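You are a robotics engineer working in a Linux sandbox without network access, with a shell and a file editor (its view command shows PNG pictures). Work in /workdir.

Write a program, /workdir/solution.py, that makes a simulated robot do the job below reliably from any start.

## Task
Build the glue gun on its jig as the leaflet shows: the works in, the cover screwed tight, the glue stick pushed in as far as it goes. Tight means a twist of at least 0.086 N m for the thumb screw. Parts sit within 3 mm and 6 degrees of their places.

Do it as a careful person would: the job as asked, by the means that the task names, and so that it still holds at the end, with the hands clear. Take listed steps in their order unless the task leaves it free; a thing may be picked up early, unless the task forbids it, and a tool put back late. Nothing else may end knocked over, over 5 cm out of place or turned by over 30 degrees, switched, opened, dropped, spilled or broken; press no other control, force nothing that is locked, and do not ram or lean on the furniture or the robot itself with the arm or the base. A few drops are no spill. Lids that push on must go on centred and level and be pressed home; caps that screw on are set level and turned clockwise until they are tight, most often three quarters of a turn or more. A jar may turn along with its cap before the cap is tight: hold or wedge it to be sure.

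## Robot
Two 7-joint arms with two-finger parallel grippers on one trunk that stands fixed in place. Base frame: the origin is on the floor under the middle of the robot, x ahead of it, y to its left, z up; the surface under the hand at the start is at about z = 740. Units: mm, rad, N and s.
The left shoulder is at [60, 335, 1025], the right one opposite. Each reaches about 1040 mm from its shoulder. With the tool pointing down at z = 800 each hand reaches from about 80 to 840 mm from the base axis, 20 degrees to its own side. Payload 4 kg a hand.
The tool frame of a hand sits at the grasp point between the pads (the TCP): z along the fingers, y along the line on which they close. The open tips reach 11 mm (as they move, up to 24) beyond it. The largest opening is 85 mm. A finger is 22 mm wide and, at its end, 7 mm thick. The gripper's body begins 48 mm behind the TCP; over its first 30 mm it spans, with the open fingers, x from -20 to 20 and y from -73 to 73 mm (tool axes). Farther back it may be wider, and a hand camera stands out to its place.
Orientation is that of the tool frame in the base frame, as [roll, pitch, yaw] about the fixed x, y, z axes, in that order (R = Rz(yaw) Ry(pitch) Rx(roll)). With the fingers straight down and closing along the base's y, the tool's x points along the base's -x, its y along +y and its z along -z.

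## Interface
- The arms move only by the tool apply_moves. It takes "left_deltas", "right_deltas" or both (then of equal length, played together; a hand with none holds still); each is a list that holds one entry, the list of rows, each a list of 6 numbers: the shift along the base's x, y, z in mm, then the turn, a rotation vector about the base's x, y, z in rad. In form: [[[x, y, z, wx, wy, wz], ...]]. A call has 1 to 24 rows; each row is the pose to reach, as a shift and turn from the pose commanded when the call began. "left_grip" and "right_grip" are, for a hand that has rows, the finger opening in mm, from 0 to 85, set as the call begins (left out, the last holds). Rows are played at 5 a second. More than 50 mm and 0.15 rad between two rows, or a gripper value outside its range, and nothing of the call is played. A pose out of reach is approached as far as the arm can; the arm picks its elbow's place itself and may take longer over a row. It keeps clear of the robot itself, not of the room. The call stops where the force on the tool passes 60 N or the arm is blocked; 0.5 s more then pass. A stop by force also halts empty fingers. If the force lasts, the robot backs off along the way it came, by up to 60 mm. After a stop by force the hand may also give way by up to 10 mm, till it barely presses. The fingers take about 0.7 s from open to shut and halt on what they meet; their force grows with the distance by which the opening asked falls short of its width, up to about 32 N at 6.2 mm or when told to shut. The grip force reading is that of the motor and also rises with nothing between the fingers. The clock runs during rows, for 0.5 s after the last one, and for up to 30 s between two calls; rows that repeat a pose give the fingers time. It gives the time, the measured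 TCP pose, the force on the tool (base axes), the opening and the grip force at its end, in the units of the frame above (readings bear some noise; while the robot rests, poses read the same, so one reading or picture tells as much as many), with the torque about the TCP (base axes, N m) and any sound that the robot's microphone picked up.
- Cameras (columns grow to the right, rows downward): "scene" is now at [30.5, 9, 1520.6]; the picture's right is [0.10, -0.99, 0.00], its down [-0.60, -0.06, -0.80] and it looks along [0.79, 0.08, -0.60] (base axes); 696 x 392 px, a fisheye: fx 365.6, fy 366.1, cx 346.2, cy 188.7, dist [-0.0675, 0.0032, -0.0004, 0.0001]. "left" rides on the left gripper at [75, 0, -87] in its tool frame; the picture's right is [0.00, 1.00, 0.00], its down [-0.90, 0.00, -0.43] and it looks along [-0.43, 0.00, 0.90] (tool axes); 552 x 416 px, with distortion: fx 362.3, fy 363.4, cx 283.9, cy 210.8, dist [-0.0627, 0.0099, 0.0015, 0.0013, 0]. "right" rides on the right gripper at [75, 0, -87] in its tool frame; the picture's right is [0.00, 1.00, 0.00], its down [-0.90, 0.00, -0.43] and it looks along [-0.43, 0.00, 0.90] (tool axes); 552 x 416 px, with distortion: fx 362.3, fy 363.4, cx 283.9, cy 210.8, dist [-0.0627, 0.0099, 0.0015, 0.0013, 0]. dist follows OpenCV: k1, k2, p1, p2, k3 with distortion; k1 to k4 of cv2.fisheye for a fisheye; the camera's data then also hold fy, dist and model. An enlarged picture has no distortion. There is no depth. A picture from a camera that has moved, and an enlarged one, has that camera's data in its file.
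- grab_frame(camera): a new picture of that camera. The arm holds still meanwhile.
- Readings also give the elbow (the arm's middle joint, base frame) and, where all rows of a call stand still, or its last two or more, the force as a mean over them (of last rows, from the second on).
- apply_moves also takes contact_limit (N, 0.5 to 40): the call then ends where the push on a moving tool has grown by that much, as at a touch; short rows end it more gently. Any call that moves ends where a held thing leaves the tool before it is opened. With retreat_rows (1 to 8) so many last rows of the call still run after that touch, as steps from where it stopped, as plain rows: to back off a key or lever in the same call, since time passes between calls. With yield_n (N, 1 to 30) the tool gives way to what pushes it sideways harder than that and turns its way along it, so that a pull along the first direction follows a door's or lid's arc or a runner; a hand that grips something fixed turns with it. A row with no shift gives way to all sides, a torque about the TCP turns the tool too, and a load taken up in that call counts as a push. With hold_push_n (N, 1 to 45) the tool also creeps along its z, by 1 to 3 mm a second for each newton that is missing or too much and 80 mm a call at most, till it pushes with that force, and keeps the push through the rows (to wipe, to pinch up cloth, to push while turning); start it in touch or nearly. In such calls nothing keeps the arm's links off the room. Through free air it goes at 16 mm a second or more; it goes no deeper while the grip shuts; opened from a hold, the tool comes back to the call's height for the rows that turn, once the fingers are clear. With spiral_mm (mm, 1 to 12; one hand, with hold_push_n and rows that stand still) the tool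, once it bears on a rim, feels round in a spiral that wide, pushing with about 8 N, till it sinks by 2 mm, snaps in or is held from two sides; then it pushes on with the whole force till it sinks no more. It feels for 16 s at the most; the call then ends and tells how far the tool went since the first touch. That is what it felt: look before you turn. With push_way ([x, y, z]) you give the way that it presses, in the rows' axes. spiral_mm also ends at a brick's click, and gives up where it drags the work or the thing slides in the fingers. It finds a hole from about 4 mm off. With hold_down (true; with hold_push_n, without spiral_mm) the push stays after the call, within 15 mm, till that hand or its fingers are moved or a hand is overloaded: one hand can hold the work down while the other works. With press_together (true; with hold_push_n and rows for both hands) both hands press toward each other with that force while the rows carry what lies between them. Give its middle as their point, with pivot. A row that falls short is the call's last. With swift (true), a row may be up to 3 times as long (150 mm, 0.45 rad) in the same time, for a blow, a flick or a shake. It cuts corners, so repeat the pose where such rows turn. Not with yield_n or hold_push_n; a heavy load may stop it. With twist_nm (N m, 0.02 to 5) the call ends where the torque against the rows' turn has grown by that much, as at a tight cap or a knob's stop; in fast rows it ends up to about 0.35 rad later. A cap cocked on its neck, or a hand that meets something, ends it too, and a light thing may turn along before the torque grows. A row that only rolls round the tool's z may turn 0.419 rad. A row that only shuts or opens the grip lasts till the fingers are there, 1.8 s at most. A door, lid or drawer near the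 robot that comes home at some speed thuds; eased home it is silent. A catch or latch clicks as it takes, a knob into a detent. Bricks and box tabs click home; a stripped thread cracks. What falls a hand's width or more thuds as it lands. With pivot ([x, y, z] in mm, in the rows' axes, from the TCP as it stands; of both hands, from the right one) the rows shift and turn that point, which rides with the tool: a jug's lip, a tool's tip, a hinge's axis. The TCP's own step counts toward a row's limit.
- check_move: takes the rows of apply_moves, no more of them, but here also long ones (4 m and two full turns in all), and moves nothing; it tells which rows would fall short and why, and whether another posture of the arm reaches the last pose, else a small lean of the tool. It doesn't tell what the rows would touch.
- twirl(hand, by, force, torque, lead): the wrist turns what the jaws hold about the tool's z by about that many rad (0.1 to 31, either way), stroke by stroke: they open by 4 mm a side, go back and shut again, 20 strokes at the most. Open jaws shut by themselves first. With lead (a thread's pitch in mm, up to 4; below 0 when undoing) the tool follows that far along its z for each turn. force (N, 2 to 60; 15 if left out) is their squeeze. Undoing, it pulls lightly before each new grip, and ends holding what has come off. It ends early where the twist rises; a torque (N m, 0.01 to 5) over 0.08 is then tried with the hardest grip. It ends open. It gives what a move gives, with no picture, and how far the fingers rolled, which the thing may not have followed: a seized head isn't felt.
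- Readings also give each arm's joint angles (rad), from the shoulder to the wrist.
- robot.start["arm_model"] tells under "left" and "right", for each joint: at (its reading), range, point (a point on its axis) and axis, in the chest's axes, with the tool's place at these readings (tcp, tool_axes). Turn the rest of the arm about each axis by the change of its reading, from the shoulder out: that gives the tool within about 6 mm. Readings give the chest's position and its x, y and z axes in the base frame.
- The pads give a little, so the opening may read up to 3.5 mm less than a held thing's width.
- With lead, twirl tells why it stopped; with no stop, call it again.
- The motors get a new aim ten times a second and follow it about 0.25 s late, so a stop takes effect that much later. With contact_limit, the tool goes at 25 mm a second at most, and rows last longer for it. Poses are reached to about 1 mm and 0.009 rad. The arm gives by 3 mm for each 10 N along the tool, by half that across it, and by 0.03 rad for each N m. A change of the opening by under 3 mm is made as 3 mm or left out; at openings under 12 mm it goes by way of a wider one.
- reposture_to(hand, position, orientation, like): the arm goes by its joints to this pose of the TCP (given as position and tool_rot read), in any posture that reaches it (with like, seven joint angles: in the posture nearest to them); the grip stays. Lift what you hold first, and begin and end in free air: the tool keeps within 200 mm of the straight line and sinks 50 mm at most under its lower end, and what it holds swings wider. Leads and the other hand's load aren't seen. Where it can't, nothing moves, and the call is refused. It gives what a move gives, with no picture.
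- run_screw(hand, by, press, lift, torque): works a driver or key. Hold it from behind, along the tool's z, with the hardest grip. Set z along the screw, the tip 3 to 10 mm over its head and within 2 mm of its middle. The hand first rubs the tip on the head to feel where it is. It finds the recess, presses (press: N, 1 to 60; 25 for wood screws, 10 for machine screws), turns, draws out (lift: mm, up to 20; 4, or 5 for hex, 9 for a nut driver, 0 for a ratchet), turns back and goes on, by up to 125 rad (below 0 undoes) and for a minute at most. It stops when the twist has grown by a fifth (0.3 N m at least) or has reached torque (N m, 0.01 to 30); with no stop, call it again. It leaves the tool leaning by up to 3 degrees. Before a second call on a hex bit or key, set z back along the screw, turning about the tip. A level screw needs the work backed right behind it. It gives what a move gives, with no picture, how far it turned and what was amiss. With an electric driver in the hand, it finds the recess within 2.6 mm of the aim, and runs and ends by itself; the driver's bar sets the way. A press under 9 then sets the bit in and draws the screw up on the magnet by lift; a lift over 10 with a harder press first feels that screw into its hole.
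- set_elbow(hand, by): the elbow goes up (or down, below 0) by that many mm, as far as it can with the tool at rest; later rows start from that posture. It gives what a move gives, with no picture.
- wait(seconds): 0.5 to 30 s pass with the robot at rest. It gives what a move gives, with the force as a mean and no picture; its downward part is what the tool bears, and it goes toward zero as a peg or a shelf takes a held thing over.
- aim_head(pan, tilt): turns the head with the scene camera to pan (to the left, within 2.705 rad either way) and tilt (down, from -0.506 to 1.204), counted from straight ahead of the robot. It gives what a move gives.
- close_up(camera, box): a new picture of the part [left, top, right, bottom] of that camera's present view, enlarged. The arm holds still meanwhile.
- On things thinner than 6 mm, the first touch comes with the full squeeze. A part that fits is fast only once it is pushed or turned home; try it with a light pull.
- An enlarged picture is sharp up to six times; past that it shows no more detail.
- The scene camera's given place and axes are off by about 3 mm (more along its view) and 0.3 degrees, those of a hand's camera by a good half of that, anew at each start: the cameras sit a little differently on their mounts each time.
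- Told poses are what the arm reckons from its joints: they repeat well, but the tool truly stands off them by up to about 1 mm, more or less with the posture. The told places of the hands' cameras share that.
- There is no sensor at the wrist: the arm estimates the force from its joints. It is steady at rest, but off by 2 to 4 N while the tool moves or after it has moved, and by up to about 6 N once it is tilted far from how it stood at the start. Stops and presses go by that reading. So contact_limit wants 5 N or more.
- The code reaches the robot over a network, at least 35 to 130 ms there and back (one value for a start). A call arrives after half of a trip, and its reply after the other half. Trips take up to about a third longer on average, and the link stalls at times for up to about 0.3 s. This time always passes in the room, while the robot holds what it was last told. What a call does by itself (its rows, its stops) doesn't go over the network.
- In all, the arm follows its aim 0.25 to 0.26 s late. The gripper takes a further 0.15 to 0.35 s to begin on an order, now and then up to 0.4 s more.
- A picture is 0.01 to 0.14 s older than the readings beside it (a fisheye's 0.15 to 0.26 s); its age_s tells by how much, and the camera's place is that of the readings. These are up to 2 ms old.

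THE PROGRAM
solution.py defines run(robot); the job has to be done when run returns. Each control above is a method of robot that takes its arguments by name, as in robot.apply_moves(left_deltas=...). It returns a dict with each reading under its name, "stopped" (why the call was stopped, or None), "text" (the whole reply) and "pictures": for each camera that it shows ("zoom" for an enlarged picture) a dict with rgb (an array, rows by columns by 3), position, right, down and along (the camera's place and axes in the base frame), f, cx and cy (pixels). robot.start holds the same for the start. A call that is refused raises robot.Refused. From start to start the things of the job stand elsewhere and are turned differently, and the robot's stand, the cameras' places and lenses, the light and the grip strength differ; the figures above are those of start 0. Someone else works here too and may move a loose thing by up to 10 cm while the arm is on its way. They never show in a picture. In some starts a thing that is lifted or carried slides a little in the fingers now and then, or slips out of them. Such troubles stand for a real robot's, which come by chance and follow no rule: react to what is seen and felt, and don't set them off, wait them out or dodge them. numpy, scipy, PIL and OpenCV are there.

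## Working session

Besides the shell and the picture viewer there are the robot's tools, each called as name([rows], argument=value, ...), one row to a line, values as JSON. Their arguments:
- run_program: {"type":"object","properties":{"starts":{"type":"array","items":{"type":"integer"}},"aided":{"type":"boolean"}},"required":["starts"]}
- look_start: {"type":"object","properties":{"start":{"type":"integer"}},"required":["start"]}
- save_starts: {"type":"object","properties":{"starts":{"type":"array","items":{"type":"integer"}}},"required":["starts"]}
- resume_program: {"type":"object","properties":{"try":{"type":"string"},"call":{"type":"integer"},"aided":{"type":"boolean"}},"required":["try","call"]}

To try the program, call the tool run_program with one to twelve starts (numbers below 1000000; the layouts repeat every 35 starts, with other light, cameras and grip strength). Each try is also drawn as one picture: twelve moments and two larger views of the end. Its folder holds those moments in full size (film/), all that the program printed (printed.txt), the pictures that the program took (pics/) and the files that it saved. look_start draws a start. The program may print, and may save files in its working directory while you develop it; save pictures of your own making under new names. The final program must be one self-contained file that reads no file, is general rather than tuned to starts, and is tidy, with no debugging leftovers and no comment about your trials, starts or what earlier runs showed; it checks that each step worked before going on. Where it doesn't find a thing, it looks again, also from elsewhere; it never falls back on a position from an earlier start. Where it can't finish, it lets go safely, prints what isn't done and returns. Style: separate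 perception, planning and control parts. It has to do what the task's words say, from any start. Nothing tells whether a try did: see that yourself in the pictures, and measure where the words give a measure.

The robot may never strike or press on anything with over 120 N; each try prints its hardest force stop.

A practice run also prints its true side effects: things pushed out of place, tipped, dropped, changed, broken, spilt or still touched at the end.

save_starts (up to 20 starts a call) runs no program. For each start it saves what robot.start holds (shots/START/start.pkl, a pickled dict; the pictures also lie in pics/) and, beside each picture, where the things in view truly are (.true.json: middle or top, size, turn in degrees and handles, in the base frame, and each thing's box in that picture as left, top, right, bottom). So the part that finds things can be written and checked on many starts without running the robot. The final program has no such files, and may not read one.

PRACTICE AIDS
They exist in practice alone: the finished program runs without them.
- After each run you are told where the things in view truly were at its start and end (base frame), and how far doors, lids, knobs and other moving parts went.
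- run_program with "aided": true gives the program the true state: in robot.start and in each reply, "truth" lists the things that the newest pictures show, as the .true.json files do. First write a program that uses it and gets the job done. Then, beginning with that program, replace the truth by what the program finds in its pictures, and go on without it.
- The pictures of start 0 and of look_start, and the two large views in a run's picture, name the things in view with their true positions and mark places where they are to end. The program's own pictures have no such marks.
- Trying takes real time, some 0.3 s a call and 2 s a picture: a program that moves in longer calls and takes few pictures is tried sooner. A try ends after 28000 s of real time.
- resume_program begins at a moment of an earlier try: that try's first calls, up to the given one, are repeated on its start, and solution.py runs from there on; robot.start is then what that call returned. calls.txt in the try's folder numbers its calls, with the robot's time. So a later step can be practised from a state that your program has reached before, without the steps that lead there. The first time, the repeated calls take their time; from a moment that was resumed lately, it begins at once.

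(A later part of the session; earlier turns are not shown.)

```bash
cd /workdir && cat src/70_job*
```

```text
# ======================================================================================
# The job: looking
# ======================================================================================


class Stuck(Exception):
    """A step that cannot be done."""


class Bench:
    """The robot at its table: brings arms out and home, and looks for things."""

    def __init__(self, robot):
        self.robot, self.world = robot, World()
        self.arms = {side: Arm(robot, side) for side in SIGNS}
        self.arm, self.head = self.arms["left"], None

    def ground(self, *left_out):
        return Ground(self.world, *left_out)

    def park(self, *arms):
        for arm in arms:
            if gap(arm.pose, arm.home)[0] > 10:
                arm.travel(arm.home, self.ground())

    def other(self):
        """The arm that is not at work."""
        return next(arm for arm in self.arms.values() if arm is not self.arm)

    def use(self, side):
        """The arm of a side, with the other one out of its way."""
        self.arm = self.arms[side]
        self.park(self.other())
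        return self.arm

    def prepare(self):
        """Calibrate the cameras and find everything."""
        self.park(*self.arms.values())
        for arm in self.arms.values():
            for aside in (0, 120, 240):
                if aside:
                    arm.travel(moved(arm.home, -aside * SIGNS[arm.side] * Y), self.ground())
                if arm.calibrate() > 0.55:
                    break
            self.park(arm)
        self.head, housing = Head(self.robot), self.world["housing"]
        self.find_large_things()
        rough = housing.centre
        T = refine(housing.kind, housing.pose, self.views_of(rough, 230, 115), 13, 1.5, 0.3)
        housing.pose, housing.placed = level_at(T, JIG_TOP), True
        self.head.correction = shift(*housing.centre - rough)
        for thing in self.world.known(housing):
            thing.pose = self.head.correction @ thing.pose
        self.world["jig"].pose = housing.pose
        for side, arm in self.arms.items():
            sign = SIGNS[side]
            arm.home[1, 3] = sign * min(sign * arm.home[1, 3], sign * self.world.middle[1] + 420)
        self.park(*self.arms.values())
        self.find_small_things()

    def find_large_things(self):
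        world = self.world
        things = [world[name] for name in LARGE if name != "jig"]
        for thing in things:
            thing.pose = thing.pose if thing.placed else None
        world.clutter = []
        for middle, radius in (((620, 0), 560), ((680, 150), 420), ((680, -150), 420)):
            wide = self.head.look(np.r_[middle, JIG_TOP], radius)
            find_fixtures(world, wide, self.head.look)
            world.clutter = world.clutter or find_clutter(world, wide)
            if all(thing.pose is not None for thing in things):
                return
        missing = [thing.name for thing in things if thing.pose is None]
        if missing != ["cover"]:
            raise Stuck("found no " + ", no ".join(missing))

    def find_small_things(self):
        world = self.world
        loose = [t for t in world.things.values() if not t.placed and t.name not in LARGE]
        rows = ([self.head.look(world.middle + (x, y, 0), 160) for y in range(-450, 451, 150)]
                for x in (-40, -290, 150))
        find_parts(world, loose, rows)

    def survey(self, _):
        """Find all loose things anew with the head camera."""
        self.park(*self.arms.values())
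        self.find_large_things()
        self.find_small_things()

    def scan(self, part):
        """Search the table for a part with the hand cameras."""
        spots = itertools.product((360, 180, 0, -180, -360), (50, -110, -250))
        find_parts(self.world, [part], (self.views_of(self.world.middle + (x, y, 0), 290, 150, 1)
                                        for y, x in spots))

    def views_of(self, point, distance, radius, count=2, axis=0 * Z):
        """Pictures of a point that one hand takes from different sides."""
        ground = self.ground()
        costs = {side: plan_view(side, arm.aim, point, distance, [], ground)[1]
                 - 2 * (arm is self.arm) for side, arm in self.arms.items()}
        arm, views, eyes = self.use(min(costs, key=costs.get)), [], []
        for _ in range(count + 2):
            goal, cost = plan_view(arm.side, arm.aim, point, distance, eyes, ground, axis)
            if len(views) < count and np.isfinite(cost):
                eyes.append(apply(goal, CAMERA))
                arm.travel(goal, ground, 85)
                view = arm.look(point, radius)
                view.pose = moved(view.pose, Z * np.median(arm.height_errors))
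                views += [view] * bool(view.off_centre(point) < 0.3)
        return views

    def inspect(self, part):
        """Measure a part and what lies around it from near by; returns whether it is there."""
        world, spot, rise = self.world, part.centre, None
        if part.name == "stick" and world.uppermost.overlaps(part.shape, part.pose):
            spot = apply(world["housing"].pose, (105, 0, BORE))
        distance, radius = (230, 115) if part.shape.reach > 60 else (180, 55)
        axis = part.pose[:3, 0] * (part.name == "stick")
        views = self.views_of(spot, distance, radius, axis=axis)
        if not views:
            return False
        anchor = world["jig"] if part.name == "cover" else world.uppermost
        if anchor in world.near(spot, 40):
            rise = remeasure_anchor(world, anchor, spot, views)
        T = measure_part(world, part, views)
        if T is None:
            return False
        part.pose, part.sure = T, True
        for thing in world.known(part):
            guessed = not (thing.sure or thing.placed or thing.name in FIXTURES)
            if guessed and thing.overlaps(part.shape, T):
                thing.pose = None
        flat = lying_flat(world, part) if rise is None else None
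        if flat is not None:
            part.pose, rise = flat, apply(flat, part.shape.centre)[2] - part.centre[2]
        if rise is not None:
            self.arm.height_errors.append(np.median(self.arm.height_errors) + rise)
        remeasure_around(world, part, views)
        return True

    def gauge_gun(self):
        """Measure anew where the gun lies."""
        gun = self.world.uppermost
        remeasure_anchor(self.world, gun, gun.centre, self.views_of(gun.centre, 250, 130))

    def locate(self, part):
        """Measure a part where it was last seen, or else search for it."""
        if part.pose is not None and self.inspect(part):
            return
        for search in (self.survey, self.scan) * 2:
            part.pose = None
            search(part)
            for guess in part.guesses[:3]:
                part.pose, part.sure = guess, False
                if self.inspect(part):
                    return
        part.pose = None
        raise Stuck(f"the {part.name} is nowhere to be seen")


# ======================================================================================
# The job: handling
# ======================================================================================

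HOVER = 30.0


class Handler:
    """Picks parts up, puts them in or down, and works on them."""

    def __init__(self, bench):
        self.bench, self.world = bench, bench.world
        self.part = self.in_hand = self.width = None

    @property
    def arm(self):
        return self.bench.arm

    def straddle(self, part, transfer):
        """Bring the open fingers round a part; returns its pose in the hand if that worked."""
        arm, shape = self.bench.use(transfer.side), part.shape
        T, others = transfer.start, self.world.blockers(part, part.centre)
        above = moved(backed(T @ transfer.grasp, 12), 23 * Z)
        if not arm.travel(above, self.bench.ground(), transfer.opening):
            return None
        view = arm.look(apply(T @ transfer.grasp, 15 * Z), min(25 + shape.reach, 90))
        T = fit(shape, T, [view], (1, 1, 0.3, 0.01, 0.01, 1 / shape.reach), NEAR_REACHES, others)
        part.quality = evidence(shape, T, [view], others), gap(T, transfer.start)  # DBG
        if evidence(shape, T, [view], others)[0] < 0.3:
            return None
        hand = T @ transfer.grasp
        arm.feel(line(arm.aim, backed(hand, 12), 5) + line(backed(hand, 12), hand, 3), 9)
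        x, _, z = apply(inverse(hand), arm.pose[:3, 3])
        if np.hypot(x, z) < 2.5:
            return shift(-x, 0, -z) @ inverse(transfer.grasp)
        self.arm.withdraw()
        return None

    def pick(self, part, transfer):
        """Grip a part and lift it; returns whether it came along."""
        in_hand = self.straddle(part, transfer)
        if in_hand is not None:
            width = self.arm.jaws(0)
            rough = transfer.end is None
            if abs(width - transfer.width) < 1.5 or rough and width > 3:
                self.part, self.width = part, round(width, 0) if rough else transfer.width
                self.note_grip(in_hand)
                self.arm.move(moved(self.arm.aim, 25 * Z), 8)
                if self.holds():
                    return True
            self.release(transfer.opening)
        part.sure = False
        return False

    def note_grip(self, in_hand):
        self.in_hand, self.arm.load = in_hand, apply(in_hand, self.part.shape.corners)

    def holds(self):
        """Whether the part is still between the fingers; if so, its pose is brought up to date."""
        there = abs(self.arm.width - self.width) < 3
        if there:
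            self.part.pose = self.arm.pose @ self.in_hand
        return there

    def release(self, opening):
        self.arm.jaws(opening)
        self.part, self.arm.load = None, np.zeros((0, 3))
        self.arm.withdraw()

    def hand_for(self, T):
        """The hand pose that brings the held part to T."""
        return T @ inverse(self.in_hand)

    def carry(self, T):
        """Take the held part to T; returns whether it got there."""
        return self.arm.travel(self.hand_for(T), self.bench.ground(self.part)) and self.holds()

    def sight(self, anchor, goal, doubt):
        """Hover over a goal, and measure the held part and its anchor in the same picture.

        The cover hovers to one side, as it would hide the housing.
        Returns the goal as corrected, or None if the part cannot be brought there.
        """
        arm, part = self.arm, self.part
        aside = 70 * SIGNS[arm.side] * Y * bool(anchor and part.name == "cover")
        if not self.carry(moved(goal, HOVER * Z + aside)):
            return None
        point = apply(arm.pose, 15 * Z) - 0.4 * HOVER * Z
        view = arm.look(point, min(30 + part.shape.reach, 90))
        part.pose = measure_held(part, arm.pose, view, doubt)
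        self.note_grip(inverse(arm.pose) @ part.pose)
        if anchor:
            tie = inverse(anchor.pose) @ goal
            remeasure_anchor(self.world, anchor, point, [view])
            goal = anchor.pose @ tie
        hand = self.hand_for(goal)[None]
        ground = self.bench.ground(part)
        cost = (ground.cramp(moved(hand, 2 * Z), self.width, self.width + 1)
                + ground.strain(arm.side, moved(hand, 20 * Z) @ shift(z=8)))
        return goal if np.isfinite(cost).all() else None

    def lower(self, T, beyond):
        """Lower the held part until it touches or is beyond T; returns how far above T it is."""
        arm, hand = self.arm, self.hand_for(T)
        arm.touch(pose(arm.aim[:3, :3], np.r_[arm.aim[:2, 3], hand[2, 3] - beyond]), 9)
        return arm.pose[2, 3] - hand[2, 3]

    def wiggle(self, pivot):
        """Feel around with the part barely pressed down, so that it can drop in."""
        arm, degrees = self.arm, min(3, 120 / self.part.shape.reach)
        base = moved(arm.aim, Z * (arm.pose[2, 3] - arm.aim[2, 3] - 0.5))
        offsets = [turn_about(pivot, Z, degrees * k) for k in (0, 0.5, -0.5, 1, -1)]
        offsets += [shift(*point) for point in circle(0 * Z, Z, 2.6, 8)] + [np.eye(4)]
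        arm.follow([offset @ base for offset in offsets for _ in range(2)])

    def insert(self, goal, slack):
        """Lower the held part into its opening, trying spot after spot; returns if it went in."""
        arm, hand, name = self.arm, self.hand_for(goal), self.part.kind.name
        entry, level = ENTRIES[name], HOVER - 4
        search = Search(apply(hand, CAMERA) - goal[:3, 3], entry)
        for _ in range(9):
            arm.move(moved(hand, search.next_aim() + level * Z), 10)
            tried, height = (arm.pose - hand)[:3, 3] * (1, 1, 0), self.lower(goal, 2)
            if entry.inside - 1 < height < entry.caught and name != "screw" and self.holds():
                self.wiggle(goal[:3, 3])
                height = self.lower(goal, 2)
            if height <= entry.inside + slack or not self.holds():
                break
            search.missed(tried, height < entry.caught)
            level = max(entry.free, height + 2.5)
            arm.move(moved(arm.aim, Z * (hand[2, 3] + level - arm.aim[2, 3])), 5)
        return height <= entry.inside + slack

    def put(self, transfer):
        """Put the held part where the transfer ends; returns whether it found its way there."""
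        arm, goal = self.arm, transfer.end
        for attempt in range(3):
            goal = self.sight(transfer.anchor, goal, attempt > 0)
            if goal is None:
                break
            if not transfer.anchor:
                arm.move(moved(self.hand_for(goal), (HOVER - 4) * Z))
                self.lower(goal, 0.5)
            there = not transfer.anchor or self.insert(goal, 0.5 * attempt)
            if not self.holds():
                break
            if there:
                self.release(opening_for(self.width, True))
                return True
        self.lay_down()
        return False

    @contextmanager
    def jig_held(self):
        """Hold the jig down with the free hand, so that a push on the gun does not slide it."""
        bench, helper, gun = self.bench, self.bench.other(), self.world["housing"].pose
        ground = bench.ground(self.part)
        _, hand = plan_press(apply(gun, JIG_HOLD), ground, [helper.side], gun[:3, 0])
        arrived = helper.travel(moved(hand, 10 * Z), ground, 0)
        if arrived and helper.touch(moved(hand, -8 * Z), 8, 2):
            helper.bear_down(25)
        try:
            yield
        finally:
            helper.withdraw()
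            bench.park(helper)

    def feed(self, transfer):
        """Thread the held stick into the rear of the gun; returns whether it went in."""
        housing, aloft = self.world["housing"], shift(-105, 0, 6)
        tie = inverse(housing.pose) @ transfer.end
        if self.sight(self.world["cover"], housing.pose @ aloft @ tie, True) is not None:
            start, way = housing.pose @ tie, -housing.pose[:3, 0]
            if self.carry(start):
                with self.jig_held():
                    if self.thread(self.hand_for(start), way):
                        self.drive(moved(self.hand_for(start), (STICK_OUT - STICK_HOME) * way), way)
                        return True
        self.lay_down()
        return False

    def thread(self, hand, way):
        """Feel for the opening with the stick's tip, and push it through the guide."""
        arm = self.arm
        for offset in (0 * Z, *circle(0 * Z, way, 4.4, 6), *circle(0 * Z, way, 9, 8)):
            start, depth = moved(hand, offset), np.inf
            arm.move(start, 6)
            for force in (10, 18, 26):
                if depth > STICK_OUT - GUIDE_MOUTH and self.holds():
                    arm.touch(moved(start, (50 + force) * way), force, 3)
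                    depth = (arm.pose - start)[:3, 3] @ way
                    if depth > 45 and self.holds():
                        return True
            if not self.holds():
                break
            arm.move(start, 6)
        return False

    def drive(self, home, way):
        """Push the held stick on until it stops, the hand then being at home, and let it go."""
        arm = self.arm
        arm.move(moved(home, way * (way @ (arm.aim - home)[:3, 3])), 2)
        for force in (13, 18, 24, 30):
            before = arm.pose
            arm.touch(moved(home, (10 + force) * way), force, 3 if force < 15 else 2)
            short = way @ (home - arm.pose)[:3, 3]
            if not self.holds() or short < -4 or short < 3 and gap(arm.pose, before)[0] < 1.5:
                break
        arm.move(moved(arm.aim, way * (way @ (arm.pose - arm.aim)[:3, 3])))
        self.release(opening_for(self.width, True))

    def push_stick(self, stick, transfer):
        """Grip the stick where it juts out of the gun, and push it further in."""
        in_hand = self.straddle(stick, transfer)
        if in_hand is not None:
            with self.jig_held():
                self.arm.jaws(0)
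                self.part, self.width, self.in_hand = stick, transfer.width, in_hand
                self.drive(self.hand_for(transfer.end), -self.world["housing"].pose[:3, 0])

    def lay_down(self):
        """Set whatever the hand holds down on a free spot, the same way up."""
        part = self.part
        if self.holds():
            T = plan_rest(self.world, part, self.arm.side, self.in_hand, self.width)
            self.carry(moved(T, HOVER * Z))
        if self.holds():
            self.lower(T, 8)
        if not self.holds():
            T = self.arm.pose @ self.in_hand
            below = Relief(self.world.bodies(part), 0.0).under(apply(T, part.shape.points))
            part.pose = part.kind.resting(T, np.percentile(below, 80))
        part.sure = False
        self.release(self.width + 15)

    def press(self, side, hand, force):
        """Press down with the shut fingers from a hand pose."""
        arm = self.bench.use(side)
        if arm.travel(moved(hand, 8 * Z), self.bench.ground(), 0):
            arm.touch(moved(hand, -30 * Z), force, 2)
            self.arm.withdraw()

    def swing(self, part, transfer):
        """Push a part that turns on a pin to where the transfer ends, between the open fingers."""
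        if self.straddle(part, transfer) is not None:
            self.arm.move(transfer.end @ transfer.grasp, 1.5)
            self.arm.withdraw()

    def stroke(self, point, first, degrees):
        """Turn a screw clockwise, let go and swing back; returns whether the fingers held it."""
        arm, upright = self.arm, first[2, 2] < -0.9999
        angles = np.linspace(0, degrees, int(np.ceil(degrees / (22 if upright else 8))) + 1)
        poses = [turn_about(point, Z, -angle) @ first for angle in angles]
        held = abs(arm.jaws(0) - 16) < 2 and not arm.follow(poses[1:]) and abs(arm.width - 16) < 2
        arm.jaws(25)
        return held and not arm.follow(poses[-2::-1] + [first])

    def turn_screw(self, screw, boss, count):
        """Give a screw count turns; returns whether it then stands still under a full grip."""
        world, ground = self.world, self.bench.ground(screw)
        cover = world["cover"]
        point = apply(cover.pose, (*boss, 0))
        strokes = plan_strokes(point, ground, self.arm.side)
        if strokes is None:
            raise Stuck(f"no hand can turn the {screw.name}")
        arm = self.bench.use(strokes.side)

        def look():
            view = arm.look(point + HEAD * Z, 42)
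            remeasure_anchor(world, cover, point, [view])
            return knurl_phase(view, apply(cover.pose, (*boss, HEAD)))

        if not arm.travel(moved(strokes.first, 20 * Z), self.bench.ground(), 25):
            return False
        look()
        first = moved(strokes.first, apply(cover.pose, (*boss, 0)) - point)
        point, phases = apply(cover.pose, (*boss, 0)), []
        arm.move(moved(first, 18 * Z))
        arm.touch(first, 9)
        sweeps = [strokes.sweep] * int(np.ceil(360 * count / strokes.sweep))
        if gap(arm.pose, first)[0] < 2.5 and all(self.stroke(point, first, s) for s in sweeps):
            screw.pose = world["housing"].pose @ screw_at(boss, 0)
            phases = [look() for _ in range(2) if self.stroke(point, first, 50)]
        self.arm.withdraw()
        return len(phases) == 2 and alike(*phases) > 0.5


# ======================================================================================
# The job: its steps
# ======================================================================================


class Job:
    def __init__(self, robot):
        self.bench = Bench(robot)
        self.world, self.hands = self.bench.world, Handler(self.bench)

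    @property
    def gun(self):
        return self.world["housing"].pose

    def error(self, part, place):
        """The shift and the turn (degrees) by which a part is off a place, in the gun's frame."""
        T = part.kind.nearest(inverse(self.gun) @ part.pose, place)
        return np.split(difference(T, place) * np.repeat([1, 180 / np.pi], 3), 2)

    def within(self, part, place, aside, above, degrees):
        offset, turned = self.error(part, place)
        return (np.hypot(*offset[:2]) < aside and offset[2] < above
                and np.linalg.norm(turned) < degrees)

    def bring(self, part, places, done, put=None, sides=tuple(SIGNS)):
        """Move a part to places in the gun's frame until done() holds; returns the tries made."""
        bench, shunned, misses = self.bench, {side: [] for side in SIGNS}, 0
        part.placed = False
        for tries in range(14):
            bench.locate(part)
            if done():
                part.placed = True
                return tries
            goal = Place([self.gun @ place for place in places], self.world.uppermost, sides)
            ground, side = bench.ground(part), bench.arm.side
            proper = partial(plan_transfer, part.kind, part.pose, goal,
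                             stages_for(self.world, part), ground, side, shunned)
            rough = partial(plan_scoop, part, ground, side, shunned)
            transfer = (proper() or rough()) if misses < 3 else (rough() or proper())
            misses %= 3
            if transfer is None:
                part.pose = None if tries % 2 else part.pose
                part.sure = False
            elif not self.hands.pick(part, transfer):
                shunned[transfer.side].append(transfer.start @ transfer.grasp)
                misses += 1
            elif transfer.end is None:
                self.hands.lay_down()
            elif not (put if put and transfer.final else self.hands.put)(transfer):
                shunned[transfer.side].append(transfer.end @ transfer.grasp)
        raise Stuck(f"the {part.name} does not get to its place")

    def fit_work(self, name):
        """Put one of the works into the housing; returns whether it had to be moved."""
        part, seat = self.world[name], seat_of(name)
        above, degrees = {"cell": (7, 10), "trigger": (1.8, 25)}.get(name, (1.6, 5))
        tries = self.bring(part, [shift(z=4.5 * (name == "cell")) @ seat],
                           lambda: self.within(part, seat, 2.2, above, degrees))
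        if name == "cell":
            self.press_cell()
        if name == "trigger":
            self.align_trigger(3.5)
        return tries > 0

    def press_cell(self):
        cell, seat = self.world["cell"], seat_of("cell")
        for force in (22, 32, 40, 40, 40, None):
            if self.within(cell, seat, 2.2, 1.2, 2):
                return
            if force:
                T = cell.kind.nearest(cell.pose, self.gun @ seat)
                point = apply(T, (0, np.clip(600 * T[2, 1], -22, 22), 0)) + 9 * Z
                sides = self.bench.arm.side, self.bench.other().side
                side, hand = plan_press(point, self.bench.ground(cell), sides)
                self.hands.press(side, hand, force)
                cell.pose = self.gun @ seat
                self.bench.locate(cell)
        raise Stuck("the cell does not go home")

    def align_trigger(self, tolerance):
        """Swing the trigger on its pin until it points as the leaflet shows."""
        bench, trigger, seat = self.bench, self.world["trigger"], seat_of("trigger")
        shunned = {side: [] for side in SIGNS}
        for attempt in range(8):
            angle = self.error(trigger, seat)[1][2]
            if abs(angle) < tolerance + 0.25 * attempt:
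                return
            goal = turn_about(trigger.pose[:3, 3], Z, -angle - 2.2 * np.sign(angle)) @ trigger.pose
            transfer = plan_transfer(LEVER, trigger.pose, Place([goal]), [],
                                     bench.ground(trigger), bench.arm.side, shunned, True)
            if transfer:
                self.hands.swing(trigger, transfer)
                shunned[transfer.side].append(transfer.start @ transfer.grasp)
            bench.inspect(trigger)
        raise Stuck("the trigger stays askew")

    def check_works(self):
        for _ in range(4):
            if not any([self.fit_work(name) for name in WORKS]):
                return
        raise Stuck("the works do not stay in their places")

    def fit_cover(self):
        bench, cover, seat = self.bench, self.world["cover"], shift(z=COVER_TOP)
        checked = False

        def make_ready():
            nonlocal checked
            bench.locate(cover)
            checked = np.linalg.norm(cover.centre - self.world["housing"].centre) > 160
            if checked:
                self.check_works()

        def put(transfer):
            if not checked:
                self.hands.lay_down()
            elif self.hands.put(transfer):
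                return True
            make_ready()
            return False

        def seated():
            heights = apply(cover.pose, np.c_[BOSSES, np.zeros(3)])[:, 2] - JIG_TOP - COVER_TOP
            cover.heights = heights  # DBG
            return self.within(cover, seat, 4, 3, 3) and heights.max() < 1.5

        make_ready()
        self.bring(cover, [seat], seated, put)
        cover.pose = level_at(cover.pose, JIG_TOP + COVER_TOP)
        cover.placed = False
        self.world.move(self.world["housing"], cover.pose @ inverse(seat))
        cover.placed = True

    def fit_screw(self, screw, boss):
        seat, still = screw_at(boss, 0), False
        for _ in range(8):
            self.bring(screw, [screw_at(boss, LET_GO)], lambda: self.within(screw, seat, 5, 12, 20))
            rise = self.error(screw, seat)[0][2]
            if still and rise < 2.5:
                return
            still = self.hands.turn_screw(screw, boss, np.clip(rise / PITCH + 0.6, 0.8, 7))
        raise Stuck(f"the {screw.name} does not get tight")

    def fit_stick(self):
        bench, stick, home = self.bench, self.world["stick"], stick_at(STICK_HOME)
        shunned, sides = {side: [] for side in SIGNS}, ["left" if self.gun[1, 0] > 0 else "right"]

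        for _ in range(4):
            self.bring(stick, [stick_at(STICK_OUT), stick_at(20), home],
                       lambda: self.world.threaded(stick.pose), self.hands.feed, sides)
            if self.error(stick, home)[0][0] < 1.8:
                return
            transfer = plan_transfer(stick.kind, stick.pose, Place([self.gun @ home], None, sides),
                                     [], bench.ground(stick), bench.arm.side, shunned, True)
            if transfer:
                self.hands.push_stick(stick, transfer)
        raise Stuck("the stick does not go home")

    def finish(self):
        if not any(self.bench.inspect(self.world["trigger"]) for _ in range(3)):
            raise Stuck("the trigger is not to be seen")
        self.align_trigger(2.5)

    def steps(self):
        yield "the survey of the table", self.bench.prepare
        for name in WORKS:
            yield "the " + name, partial(self.fit_work, name)
        yield "the cover", self.fit_cover
        for screw, boss in zip(self.world.screws, BOSSES):
            yield "the " + screw.name, partial(self.fit_screw, screw, boss)
        yield "the glue stick", self.fit_stick
        yield "the last check of the trigger", self.finish

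    def trouble_with(self, action):
        """Carry out an action; returns what kept it from its end, if anything did."""
        try:
            action()
        except Exception as reason:
            return reason
        return None

    def let_go(self):
        if self.hands.part:
            self.hands.lay_down()
        self.bench.park(*self.bench.arms.values())

    def run(self):
        steps, failures = list(self.steps()), 0
        while steps and failures < 2:
            trouble = self.trouble_with(steps[0][1])
            if trouble:
                failures += 1
                self.trouble_with(self.let_go)
                self.trouble_with(self.bench.gauge_gun)
            else:
                steps, failures = steps[1:], 0
        if steps:
            print(f"Stopped: {trouble}. Not done:", ", ".join(name for name, _ in steps))
        self.trouble_with(self.let_go)


def run(robot):
    Job(robot).run()
```

```bash
cd /workdir && cat src/40_survey*
```

```text
# ======================================================================================
# Perception: where the things are
# ======================================================================================


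class Thing:
    """One of the things of the job, and the pose in which it was last seen."""

    def __init__(self, name, kind):
        self.name, self.kind, self.shape = name, kind, kind.shape
        self.pose, self.sure, self.placed = None, False, False
        self.guesses = []

    @property
    def centre(self):
        return apply(self.pose, self.shape.centre)

    def overlaps(self, shape, T):
        """Whether a good part of the main body of the shape at T lies inside this thing."""
        body = shape.points[shape.owner[shape.edge] == 0]
        core = apply(inverse(self.pose) @ T, 0.6 * body[::3] + 0.4 * shape.solids[0].centre)
        return (np.min([s.distance(core) for s in self.shape.solids], axis=0) < 1).mean() > 0.25


class World:
    def __init__(self):
        self.things = {name: Thing(name, KINDS[name]) for name in KINDS if name != "screw"}
        self.screws = [Thing(f"screw {i + 1}", KINDS["screw"]) for i in range(len(BOSSES))]
        self.things.update({screw.name: screw for screw in self.screws})
        self.clutter = []

    def __getitem__(self, name):
        return self.things[name]

    @property
    def uppermost(self):
        """The half of the gun that can be seen from above."""
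        return self["cover" if self["cover"].placed else "housing"]

    @property
    def middle(self):
        """The middle of the work place."""
        jig = self["jig"].pose
        return np.array([620, 0, JIG_TOP]) if jig is None else apply(jig, JIG_MIDDLE)

    def in_reach(self, point):
        """Whether a hand can get to a point: on the table, and not at or behind the leaflet."""
        if self["leaflet"].pose is not None:
            behind, aside, _ = apply(inverse(self["leaflet"].pose), point)
            if behind > -9 and abs(aside) < 220:
                return False
        return 280 < point[0] < 900 and abs(point[1] - self.middle[1]) < 490

    def known(self, *left_out):
        return [t for t in self.things.values() if t.pose is not None and t not in left_out]

    def bodies(self, *left_out):
        return [(t.shape, t.pose) for t in self.known(*left_out)] + self.clutter

    def near(self, point, radius, *left_out):
        return [t for t in self.known(*left_out)
                if np.linalg.norm(apply(t.pose, t.shape.points) - point, axis=1).min() < radius]

    def taken(self, shape, T, *left_out):
        """Whether a small thing at T would lie inside another."""
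        return any(t.overlaps(shape, T) for t in self.known(*left_out)
                   if t.name not in ("housing", "leaflet"))

    def threaded(self, T):
        """Whether the stick, lying at T, runs into the opening in the gun's rear."""
        x, y, z = apply(inverse(T) @ self["housing"].pose, (REAR_WALL, 0, BORE))
        return np.hypot(y, z) < 5 and abs(x) < 100

    def move(self, thing, T):
        """Note a new pose of a thing; the housing and what is fitted to it move as one."""
        change = T @ np.linalg.inv(thing.pose)
        together = [t for t in self.known() if t.placed]
        for t in together if thing.placed else [thing]:
            t.pose = change @ t.pose
        if thing.placed and max(gap(self["jig"].pose, self["housing"].pose)) > 3:
            self["jig"].pose = self["housing"].pose

    def blockers(self, thing, point):
        """What may hide a thing that lies at the point; whatever it stands on is sunk a little."""
        return [(t.shape, moved(t.pose, -0.8 * Z * (t.name in FIXTURES)), 0.0)
                for t in self.near(point, thing.shape.reach + 25, thing)]


class Relief:
    """How high things reach above each spot of the table, with a margin around them."""

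    CORNER, CELL, CELLS = np.array([200, -650]), 0.5, (1400, 2600)

    def __init__(self, bodies, margin):
        solids = [(apply(T, s.corners), s.radius + margin) for shape, T in bodies
                  if shape is not KINDS["leaflet"].shape for s in shape.solids]
        ring = circle((0, 0, 0), Z, 2, 12)[:, :2]
        self.heights = np.full(self.CELLS[::-1], TABLE + margin, np.float32)
        for corners, radius in sorted(solids, key=lambda solid: solid[0][:, 2].max() + solid[1]):
            grown = (corners[:, None, :2] + ring * radius).reshape(-1, 2)
            hull = cv2.convexHull(np.round((grown - self.CORNER) / self.CELL).astype(np.int32))
            cv2.fillConvexPoly(self.heights, hull, corners[:, 2].max() + radius)

    @classmethod
    def cells(cls, points):
        x, y = (np.clip((points[..., i] - cls.CORNER[i]) / cls.CELL + 0.5, 0, cls.CELLS[i] - 1)
                .astype(np.int32) for i in (0, 1))
        return y * cls.CELLS[0] + x

    def under(self, points):
        return self.heights.take(self.cells(points))

    def settled(self, kind, T, eye):
        """The pose at which a thing that looks like T from the eye lies on something."""
        ray = apply(T, kind.shape.centre) - eye
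        for floor in (COVER_TOP + JIG_TOP, *FLOORS):
            T = moved(T, ray * (floor - kind.shape.base(T)) / ray[2])
            borne = abs(self.under(apply(T, kind.shape.points)) - floor) < 2
            if borne.mean() > 2.5 / max(kind.shape.reach, 20):
                break
        return T


def find_large(thing, floor, spots, span, rivals, world, wide, look):
    """Find a large thing within span of the spots but off its rivals, and measure it enlarged."""
    kind, best, results = thing.kind, [], []
    shunned = [t.centre for t in world.known() if t.name in rivals]
    found = [(score, T) for spot in spots
             for score, T in match(kind, [wide], spot, span, [floor], attitudes(kind, wide.cell))
             if all(np.linalg.norm(apply(T, kind.shape.centre) - point) > 90 for point in shunned)]
    for score, T in sorted(found, key=lambda item: -item[0]):
        if score > 0.6 * max(item[0] for item in found) and all(max(gap(T, P)) > 20 for P in best):
            best.append(T)
    for T in best[:3] + thing.guesses[:1]:
        centre = apply(T, kind.shape.centre)
        view, others = look(centre, 1.15 * kind.shape.reach), world.blockers(thing, centre)
        flat, ray = refine(kind, T, [view], 12, 3, 4, others), centre - view.eye
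        share, length = evidence(kind.shape, flat, [view], others)
        results.append((length, moved(flat, ray * (floor - kind.shape.bottom(flat)) / ray[2])))
        if share < 0.45 and thing.name not in FIXTURES:
            T = match(kind, [Cues(view, centre, 2.5)], centre, 35, FLOORS[::2], leanings(T))[0][1]
            T = fit(kind.shape, T, [view], (8, 8, 8, 0.1, 0.1, 0.1), (4, *FAR_REACHES))
            results.append((evidence(kind.shape, T, [view])[1], T))
    thing.guesses = [T for length, T in sorted(results, key=lambda item: -item[0]) if length > 0]
    thing.pose = next(iter(thing.guesses), None)


def find_fixtures(world, wide, look):
    """Find the housing on its jig, the cover, the boards and the leaflet."""
    cues = Cues(wide, wide.cast(wide.middle, TABLE), 4.0)

    def search(name, floor, rivals, spots=None, span=40):
        if world[name].pose is None:
            if spots is None:
                spots = [spot for _, spot in cues.spots(KINDS[name], floor) if world.in_reach(spot)]
            find_large(world[name], floor, spots, span, rivals, world, cues, look)

    search("housing", JIG_TOP, ["cover"])
    if world["jig"].pose is None:
        world["jig"].pose = world["housing"].pose
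    everywhere = np.array(list(itertools.product((460, 700), range(-480, 481, 240), [BOARD_TOP])))
    search("cover", BOARD_TOP, ["housing"], everywhere, 124)
    search("right board", TABLE, ["jig", "left board"])
    search("left board", TABLE, ["jig", "right board"])
    search("leaflet", TABLE, [], [world.middle + (260, 0, 100)], 160)


def find_clutter(world, wide):
    """Mounds that stand for the large things on the table that are no part of the job."""
    cell, mounds = 5.0, []
    points = grid(np.arange(330, 950, cell), np.arange(-700, 700, cell), TABLE)
    covered = colour_maps(wide.sample(wide.light, points))["table"] < 0.3
    known = [(t.shape, t.pose, 8.0) for t in world.known()]
    covered &= wide.sees(points.reshape(-1, 3), known).reshape(covered.shape)
    depth = cell * cv2.distanceTransform(covered.astype(np.uint8), cv2.DIST_L2, 5)
    for least, rim, height in ((35, 35, 50), (45, 20, 125)):
        count, labels = cv2.connectedComponents((depth > least).astype(np.uint8))
        for k in range(1, count):
            grown = np.vstack(points[labels == k][:, None] + circle(0 * Z, Z, 2 * rim, 8))[:, :2]
            mound = prism(grown[ConvexHull(grown).vertices], TABLE, TABLE + height, "table")
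            mounds.append((Shape([mound], (), 1000), np.eye(4)))
    return mounds


def sightings(world, parts, views):
    """Scored poses of whatever looks like one of the parts, by its colours and then its edges."""
    bodies, found = world.bodies(*parts), []
    relief = Relief(bodies, 0.0)
    hiding = [(t.shape, t.pose, -1.0) for t in world.known(*parts)
              if t.name in ("leaflet", "cover", "housing")]
    cues = [Cues(view, view.cast(view.size / 2, BOARD_TOP), 1.2, bodies) for view in views]
    for kind, count in Counter(part.kind for part in parts).items():
        likely = [(9.0, apply(world["right board"].pose, CRADLE))] * (kind.name == "stick")
        spots = [(response, spot, c) for c in cues
                 for response, spot in c.spots(kind, BOARD_TOP) + likely
                 if world.in_reach(spot) and relief.under(spot) < CRUISE - 25
                 and c.view.frames(spot) and c.view is min(views, key=lambda v: v.off_centre(spot))]
        for _, spot, c in sorted(spots, key=lambda item: -item[0])[:4 + 3 * count]:
            span = 8 + 0.5 * kind.shape.reach
            for _, T in match(kind, [c], spot, span, [BOARD_TOP], attitudes(kind, c.cell))[:2]:
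                T = relief.settled(kind, T, c.view.eye)
                T = fit(kind.shape, T, [c.view], (2, 2, 0.01, 1e-4, 1e-4, 0.1), (2, 1.5, 1, 1))
                if world.in_reach(apply(T, kind.shape.centre)):
                    found.append((c.votes(kind.shape, T, hiding).item(), kind, T))
    return [item for item in found if item[0] > 0.5 * item[1].shape.reach]


def find_parts(world, parts, batches):
    """Give each of the parts its likeliest poses in batches of views; no two share a place."""
    found = [item for views in batches for item in sightings(world, parts, views)]
    for part in parts:
        part.pose, part.sure, part.guesses = None, False, []
    for _, kind, T in sorted(found, key=lambda item: -item[0]):
        if not world.taken(kind.shape, T):
            wanted = [part for part in parts if part.kind is kind]
            for part in [part for part in wanted if part.pose is None][:1] or wanted:
                if all(gap(T, P)[0] > 12 for P in part.guesses):
                    part.guesses.append(T)
                    part.pose = part.guesses[0]
    find_parts.found = found  # DBG


def colour_share(shape, T, cues, others):
    """The share of a shape's outline that has its colour on the inside."""
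    shares = []
    for c in cues:
        trace = Trace(c.view, shape, T, others)
        inside = np.round(c.place(trace.points - 1.5 * trace.side)).astype(int) + c.BORDER
        tints = np.array([c.layer(s.colour) for s in shape.solids])[trace.owner]
        shares.extend(c.maps[tints, inside[:, 1], inside[:, 0]][trace.outline])
    return np.mean(shares) if shares else 0.0


def flattened(kind, T):
    """The pose near T in which a part could rest on a flat top."""
    ups = np.array([(T @ S)[:3, :3] @ rest[2, :3] for S in kind.symmetries for rest in kind.rests])
    centre = apply(T, kind.shape.centre)
    return shift(*centre) @ tipped(ups[ups[:, 2].argmax()], Z) @ shift(*-centre) @ T


def seatings(world, part):
    """The poses near a part's last one in which the gun holds it: on a pin, in a hole or a bore."""
    poses = []
    if part.name == "trigger":
        poses = [seat_of("trigger") @ turn(Z, angle) @ part.kind.rests[0]
                 for angle in range(-28, 29, 4)]
    elif part.name == "stick" and world["cover"].placed:
        poses = [stick_at(tip, droop) for tip in np.arange(STICK_HOME, REAR_WALL, 7)
                 for droop in ((0, 2.2, 4.4, 6.6) if tip > 30 else (0,))]
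    elif part.kind.name == "screw" and world["cover"].placed:
        poses = [screw_at(boss, rise) for boss in BOSSES for rise in (0, 1.5, 3, THREAD, 7, 9.5)]
    poses = [world["housing"].pose @ T for T in poses]
    return [T for T in poses
            if np.linalg.norm(apply(T, part.shape.centre) - part.centre) < 12 + part.shape.reach]


def measure_part(world, part, views):
    """The pose of a part that lies near its last one, however it is turned; None if it is gone.

    Of the poses that explain the pictures about equally well, a seated one, a flat one and the
    one in which the part was left are preferred; one that leans on nothing is unlikely.
    Glossy and colourless parts take on the colours around them, so less is asked of their own.
    """
    kind, shape, spot, large = part.kind, part.shape, part.centre, part.shape.reach > 60
    around, others = world.near(spot, 70, part), world.blockers(part, spot)
    known = [(t.shape, t.pose) for t in around if t.placed or t.name in FIXTURES]
    span, bottom, results = 13 + shape.reach / 5, shape.bottom(part.pose), []
    relief = Relief([(t.shape, t.pose) for t in around], 1.5)

    def note(T, odds, seated=False):
        share, length = evidence(shape, T, views, others)
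        distance, angle = gap(kind.nearest(T, part.pose), part.pose)
        expected = seated or part.sure and distance < 4 and angle < 25
        results.append(((length + 10) * odds * (1 + 0.2 * expected), share, expected, T))

    def consider(T, flat, reaches=FAR_REACHES if shape.reach > 25 else NEAR_REACHES):
        lean = 1e-3 if flat else 0.15
        T = fit(shape, T, views, (3, 3, 3, lean, lean, 0.15), reaches, others, 0.4)
        note(T, 1.12 if flat else 1.0 if np.ptp(relief.under(apply(T, shape.points))) > 2 else 0.8)

    for seat in seatings(world, part):
        T = fit(shape, seat, views, (max(0.2, shape.reach / 25 - 1), 0.2, 0.5, 0.004, 0.004, 0.04),
                FAR_REACHES if large else NEAR_REACHES, others, 0.4,
                world["housing"].pose[:3, :3])
        seated = part.name != "stick" or world.threaded(T)
        note(T, 1.25 if seated else 1.0, seated)
    shut_in, best = bool(results) and part.name in WORKS and world["cover"].placed, part.pose
    for leaning in (False, True):
        cell = np.clip(shape.reach / 24, 0.8, 1.6) * (1.5 if leaning else 1)
        cues = [Cues(view, spot, cell, known) for view in views]
        if shut_in:
            break
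        floors = np.arange(max(TABLE - 3, bottom - 0.8 * span), bottom + 0.8 * span, cell)
        turned = leanings(best) if leaning and large else attitudes(kind, cell, leaning)
        found = match(kind, cues, spot, span, floors, turned, () if leaning else others)
        for T in [T for _, T in found] + [part.pose if leaning else flattened(kind, part.pose)]:
            consider(T, not leaning)
        for *_, T in sorted(results, key=lambda result: -result[0])[:2]:
            consider(T, False)
            consider(flattened(kind, results[-1][-1]), True, NEAR_REACHES[-3:])
        _, share, _, T = max(results, key=lambda result: result[0])
        if share > 0.6:
            break
        best = T if large else found[0][1]
        spot, span = apply(best, shape.centre), max(9, shape.reach / 4)
        bottom = shape.bottom(best) - 12 * large
    _, share, expected, T = max(results, key=lambda result: result[0])
    glossy = kind.name == "cover" or kind.name == "screw" and world.uppermost in around
    tinged = 0.15 * (shape.solids[0].colour in ("black", "grey") and share > 0.52)
    colour = max(colour_share(shape, T, cues, others) + tinged, 0.38 * glossy) + 0.2 * expected
    part.quality = share, colour, leaning  # DBG
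    taken = not large and not expected and world.taken(shape, T, part)
    there = share > 0.3 and colour > 0.25 and share + colour > 0.85
    return kind.rolled(T) if there and not taken else None


def lying_flat(world, part):
    """The part's pose set flat on the floor under it, if that is how it lies."""
    T = flattened(part.kind, part.pose)
    under = Relief(world.bodies(part), 0.0).under(apply(T, part.shape.points))
    drop = min([floor - part.shape.base(T) for floor in FLOORS if (abs(under - floor) < 1).any()],
               key=abs, default=np.inf)
    level = gap(T, part.pose)[1] < max(1.0, 40 / part.shape.reach)
    return moved(T, drop * Z) if level and abs(drop) < 2.6 else None


def remeasure_around(world, part, views):
    """Correct the poses of the loose things near a part from views of it."""
    for thing in world.near(part.centre, part.shape.reach + 30, part):
        if not thing.placed and thing.name not in ("jig", "housing", "leaflet"):
            shape, others = thing.shape, world.blockers(thing, part.centre)
            T = fit(shape, thing.pose, views, (2, 2, 0.5, 0.002, 0.002, 2 / shape.reach),
                    FAR_REACHES, others, 0.4)
            share, length = evidence(shape, T, views, others)
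            if share > 0.45 and length > max(15, evidence(shape, thing.pose, views, others)[1]):
                thing.pose = T


def measure_held(part, hand, view, doubt):
    """The pose of a part that the hand holds; it may have turned or slid between the pads."""
    shape, pads = part.shape, apply(hand, (0, 0, tip_depth(0) - 6))
    lever = max(shape.reach / 20, 1)

    def best(starts, spread):
        poses = [fit(shape, T, [view], spread, NEAR_REACHES, axes=hand[:3, :3]) for T in starts]
        return max([(*evidence(shape, T, [view]), T) for T in poses], key=lambda result: result[1])

    swivels = (0, 4, -4, 8, -8) if part.name == "trigger" else (0,)
    firm = best([part.pose @ turn(Z, angle) for angle in swivels],
                (0.8, 0.8, 0.4, 0.02 / lever, 0.03 / lever, 0.03))
    starts, poor = [firm[2]], firm[0] < (0.7 if doubt else 0.52)
    upright = unit(np.cross(hand[:3, 1], pads - view.eye))
    for distance, angle in itertools.product(range(-9, 10, 3), (-18, 0, 18)) if poor else ():
        swung = turn_about(pads, hand[:3, 1], angle / lever) @ firm[2]
        starts.append(moved(swung, distance * upright))
    slid = best(starts, (3, 0.8, 3, 0.02 / lever, 0.15 / lever, 0.03))
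    part.quality = firm[:2], slid[:2]  # DBG
    has_slid = slid[0] > max(0.45, firm[0] + 0.1) and slid[1] > 1.2 * firm[1] + 4
    return slid[2] if has_slid else firm[2]


def remeasure_anchor(world, anchor, point, views):
    """Correct the pose of a flat thing of known height from views of the place at a point.

    The views are then corrected in turn; returns by how much they were raised.
    """
    shape, height = anchor.shape, anchor.pose[2, 3]
    others = [(t.shape, t.pose, 0.5) for t in world.near(point, 110, anchor)
              if t.shape.bottom(t.pose) > shape.bottom(anchor.pose) + 1 and t.name != "leaflet"]

    def rated(T):
        return (*evidence(shape, T, views, others), T)

    def fitted(offset, reaches):
        return rated(fit(shape, moved(anchor.pose, offset), views, (1, 1, 1, 0.001, 0.001, 0.01),
                         reaches, others, 0.4 * (len(views) - 1)))

    def better(old, *new):
        return max([old] + [item for item in new if item[0] > old[0] + 0.03], key=lambda r: r[1])

    best = fitted(0 * Z, NEAR_REACHES)
    if best[0] < 0.75:
        best = better(best, *(fitted(step, NEAR_REACHES[2:]) for step in circle(0 * Z, Z, 4, 6)))
    if best[0] < 0.55:
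        best = better(best, rated(refine(anchor.kind, anchor.pose, views, 6, 1.5, 1, others)))
    if best[0] < 0.45 and len(views) > 1:
        far = rated(refine(anchor.kind, anchor.pose, views, 45, 9, 1, others))
        best = better(best, far) if far[0] > 0.5 and far[1] > 120 else best
    share, _, T = best
    anchor.quality = best[:2]  # DBG
    if share < 0.3:
        return 0.0
    world.move(anchor, level_at(T, height))
    for view in views:
        seen = fit(shape, T, [view], (0.4, 0.4, 0.2, 1e-4, 1e-4, 0.002), (0.6, 0.4, 0.3), others)
        view.pose = anchor.pose @ inverse(seen) @ view.pose
    return height - T[2, 3]


def knurl_phase(view, top):
    """How the 18 lobes of a screw's head stand, as a complex number; top is its upper middle."""
    angle = np.linspace(0, 2 * np.pi, 360, endpoint=False)
    ring = np.c_[np.cos(angle), np.sin(angle), 0 * angle]
    points = np.array([top + radius * ring - depth * Z
                       for radius, depth in ((7.2, 0), (7.6, 0.4), (7.9, 1), (7.9, 3), (7.9, 5))])
    tone = np.log(view.sample(view.light, points) + 0.01)
    tone -= gaussian_filter1d(tone, 12, axis=1, mode="wrap")
    return np.einsum("rac,a->rc", tone, np.exp(18j * angle)).ravel() / len(angle)


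def alike(first, second):
    """1 if the lobes stand the same in two pictures, -1 if they have turned by half a lobe."""
    return np.vdot(first, second).real / (np.linalg.norm(first) * np.linalg.norm(second) + 1e-12)
```

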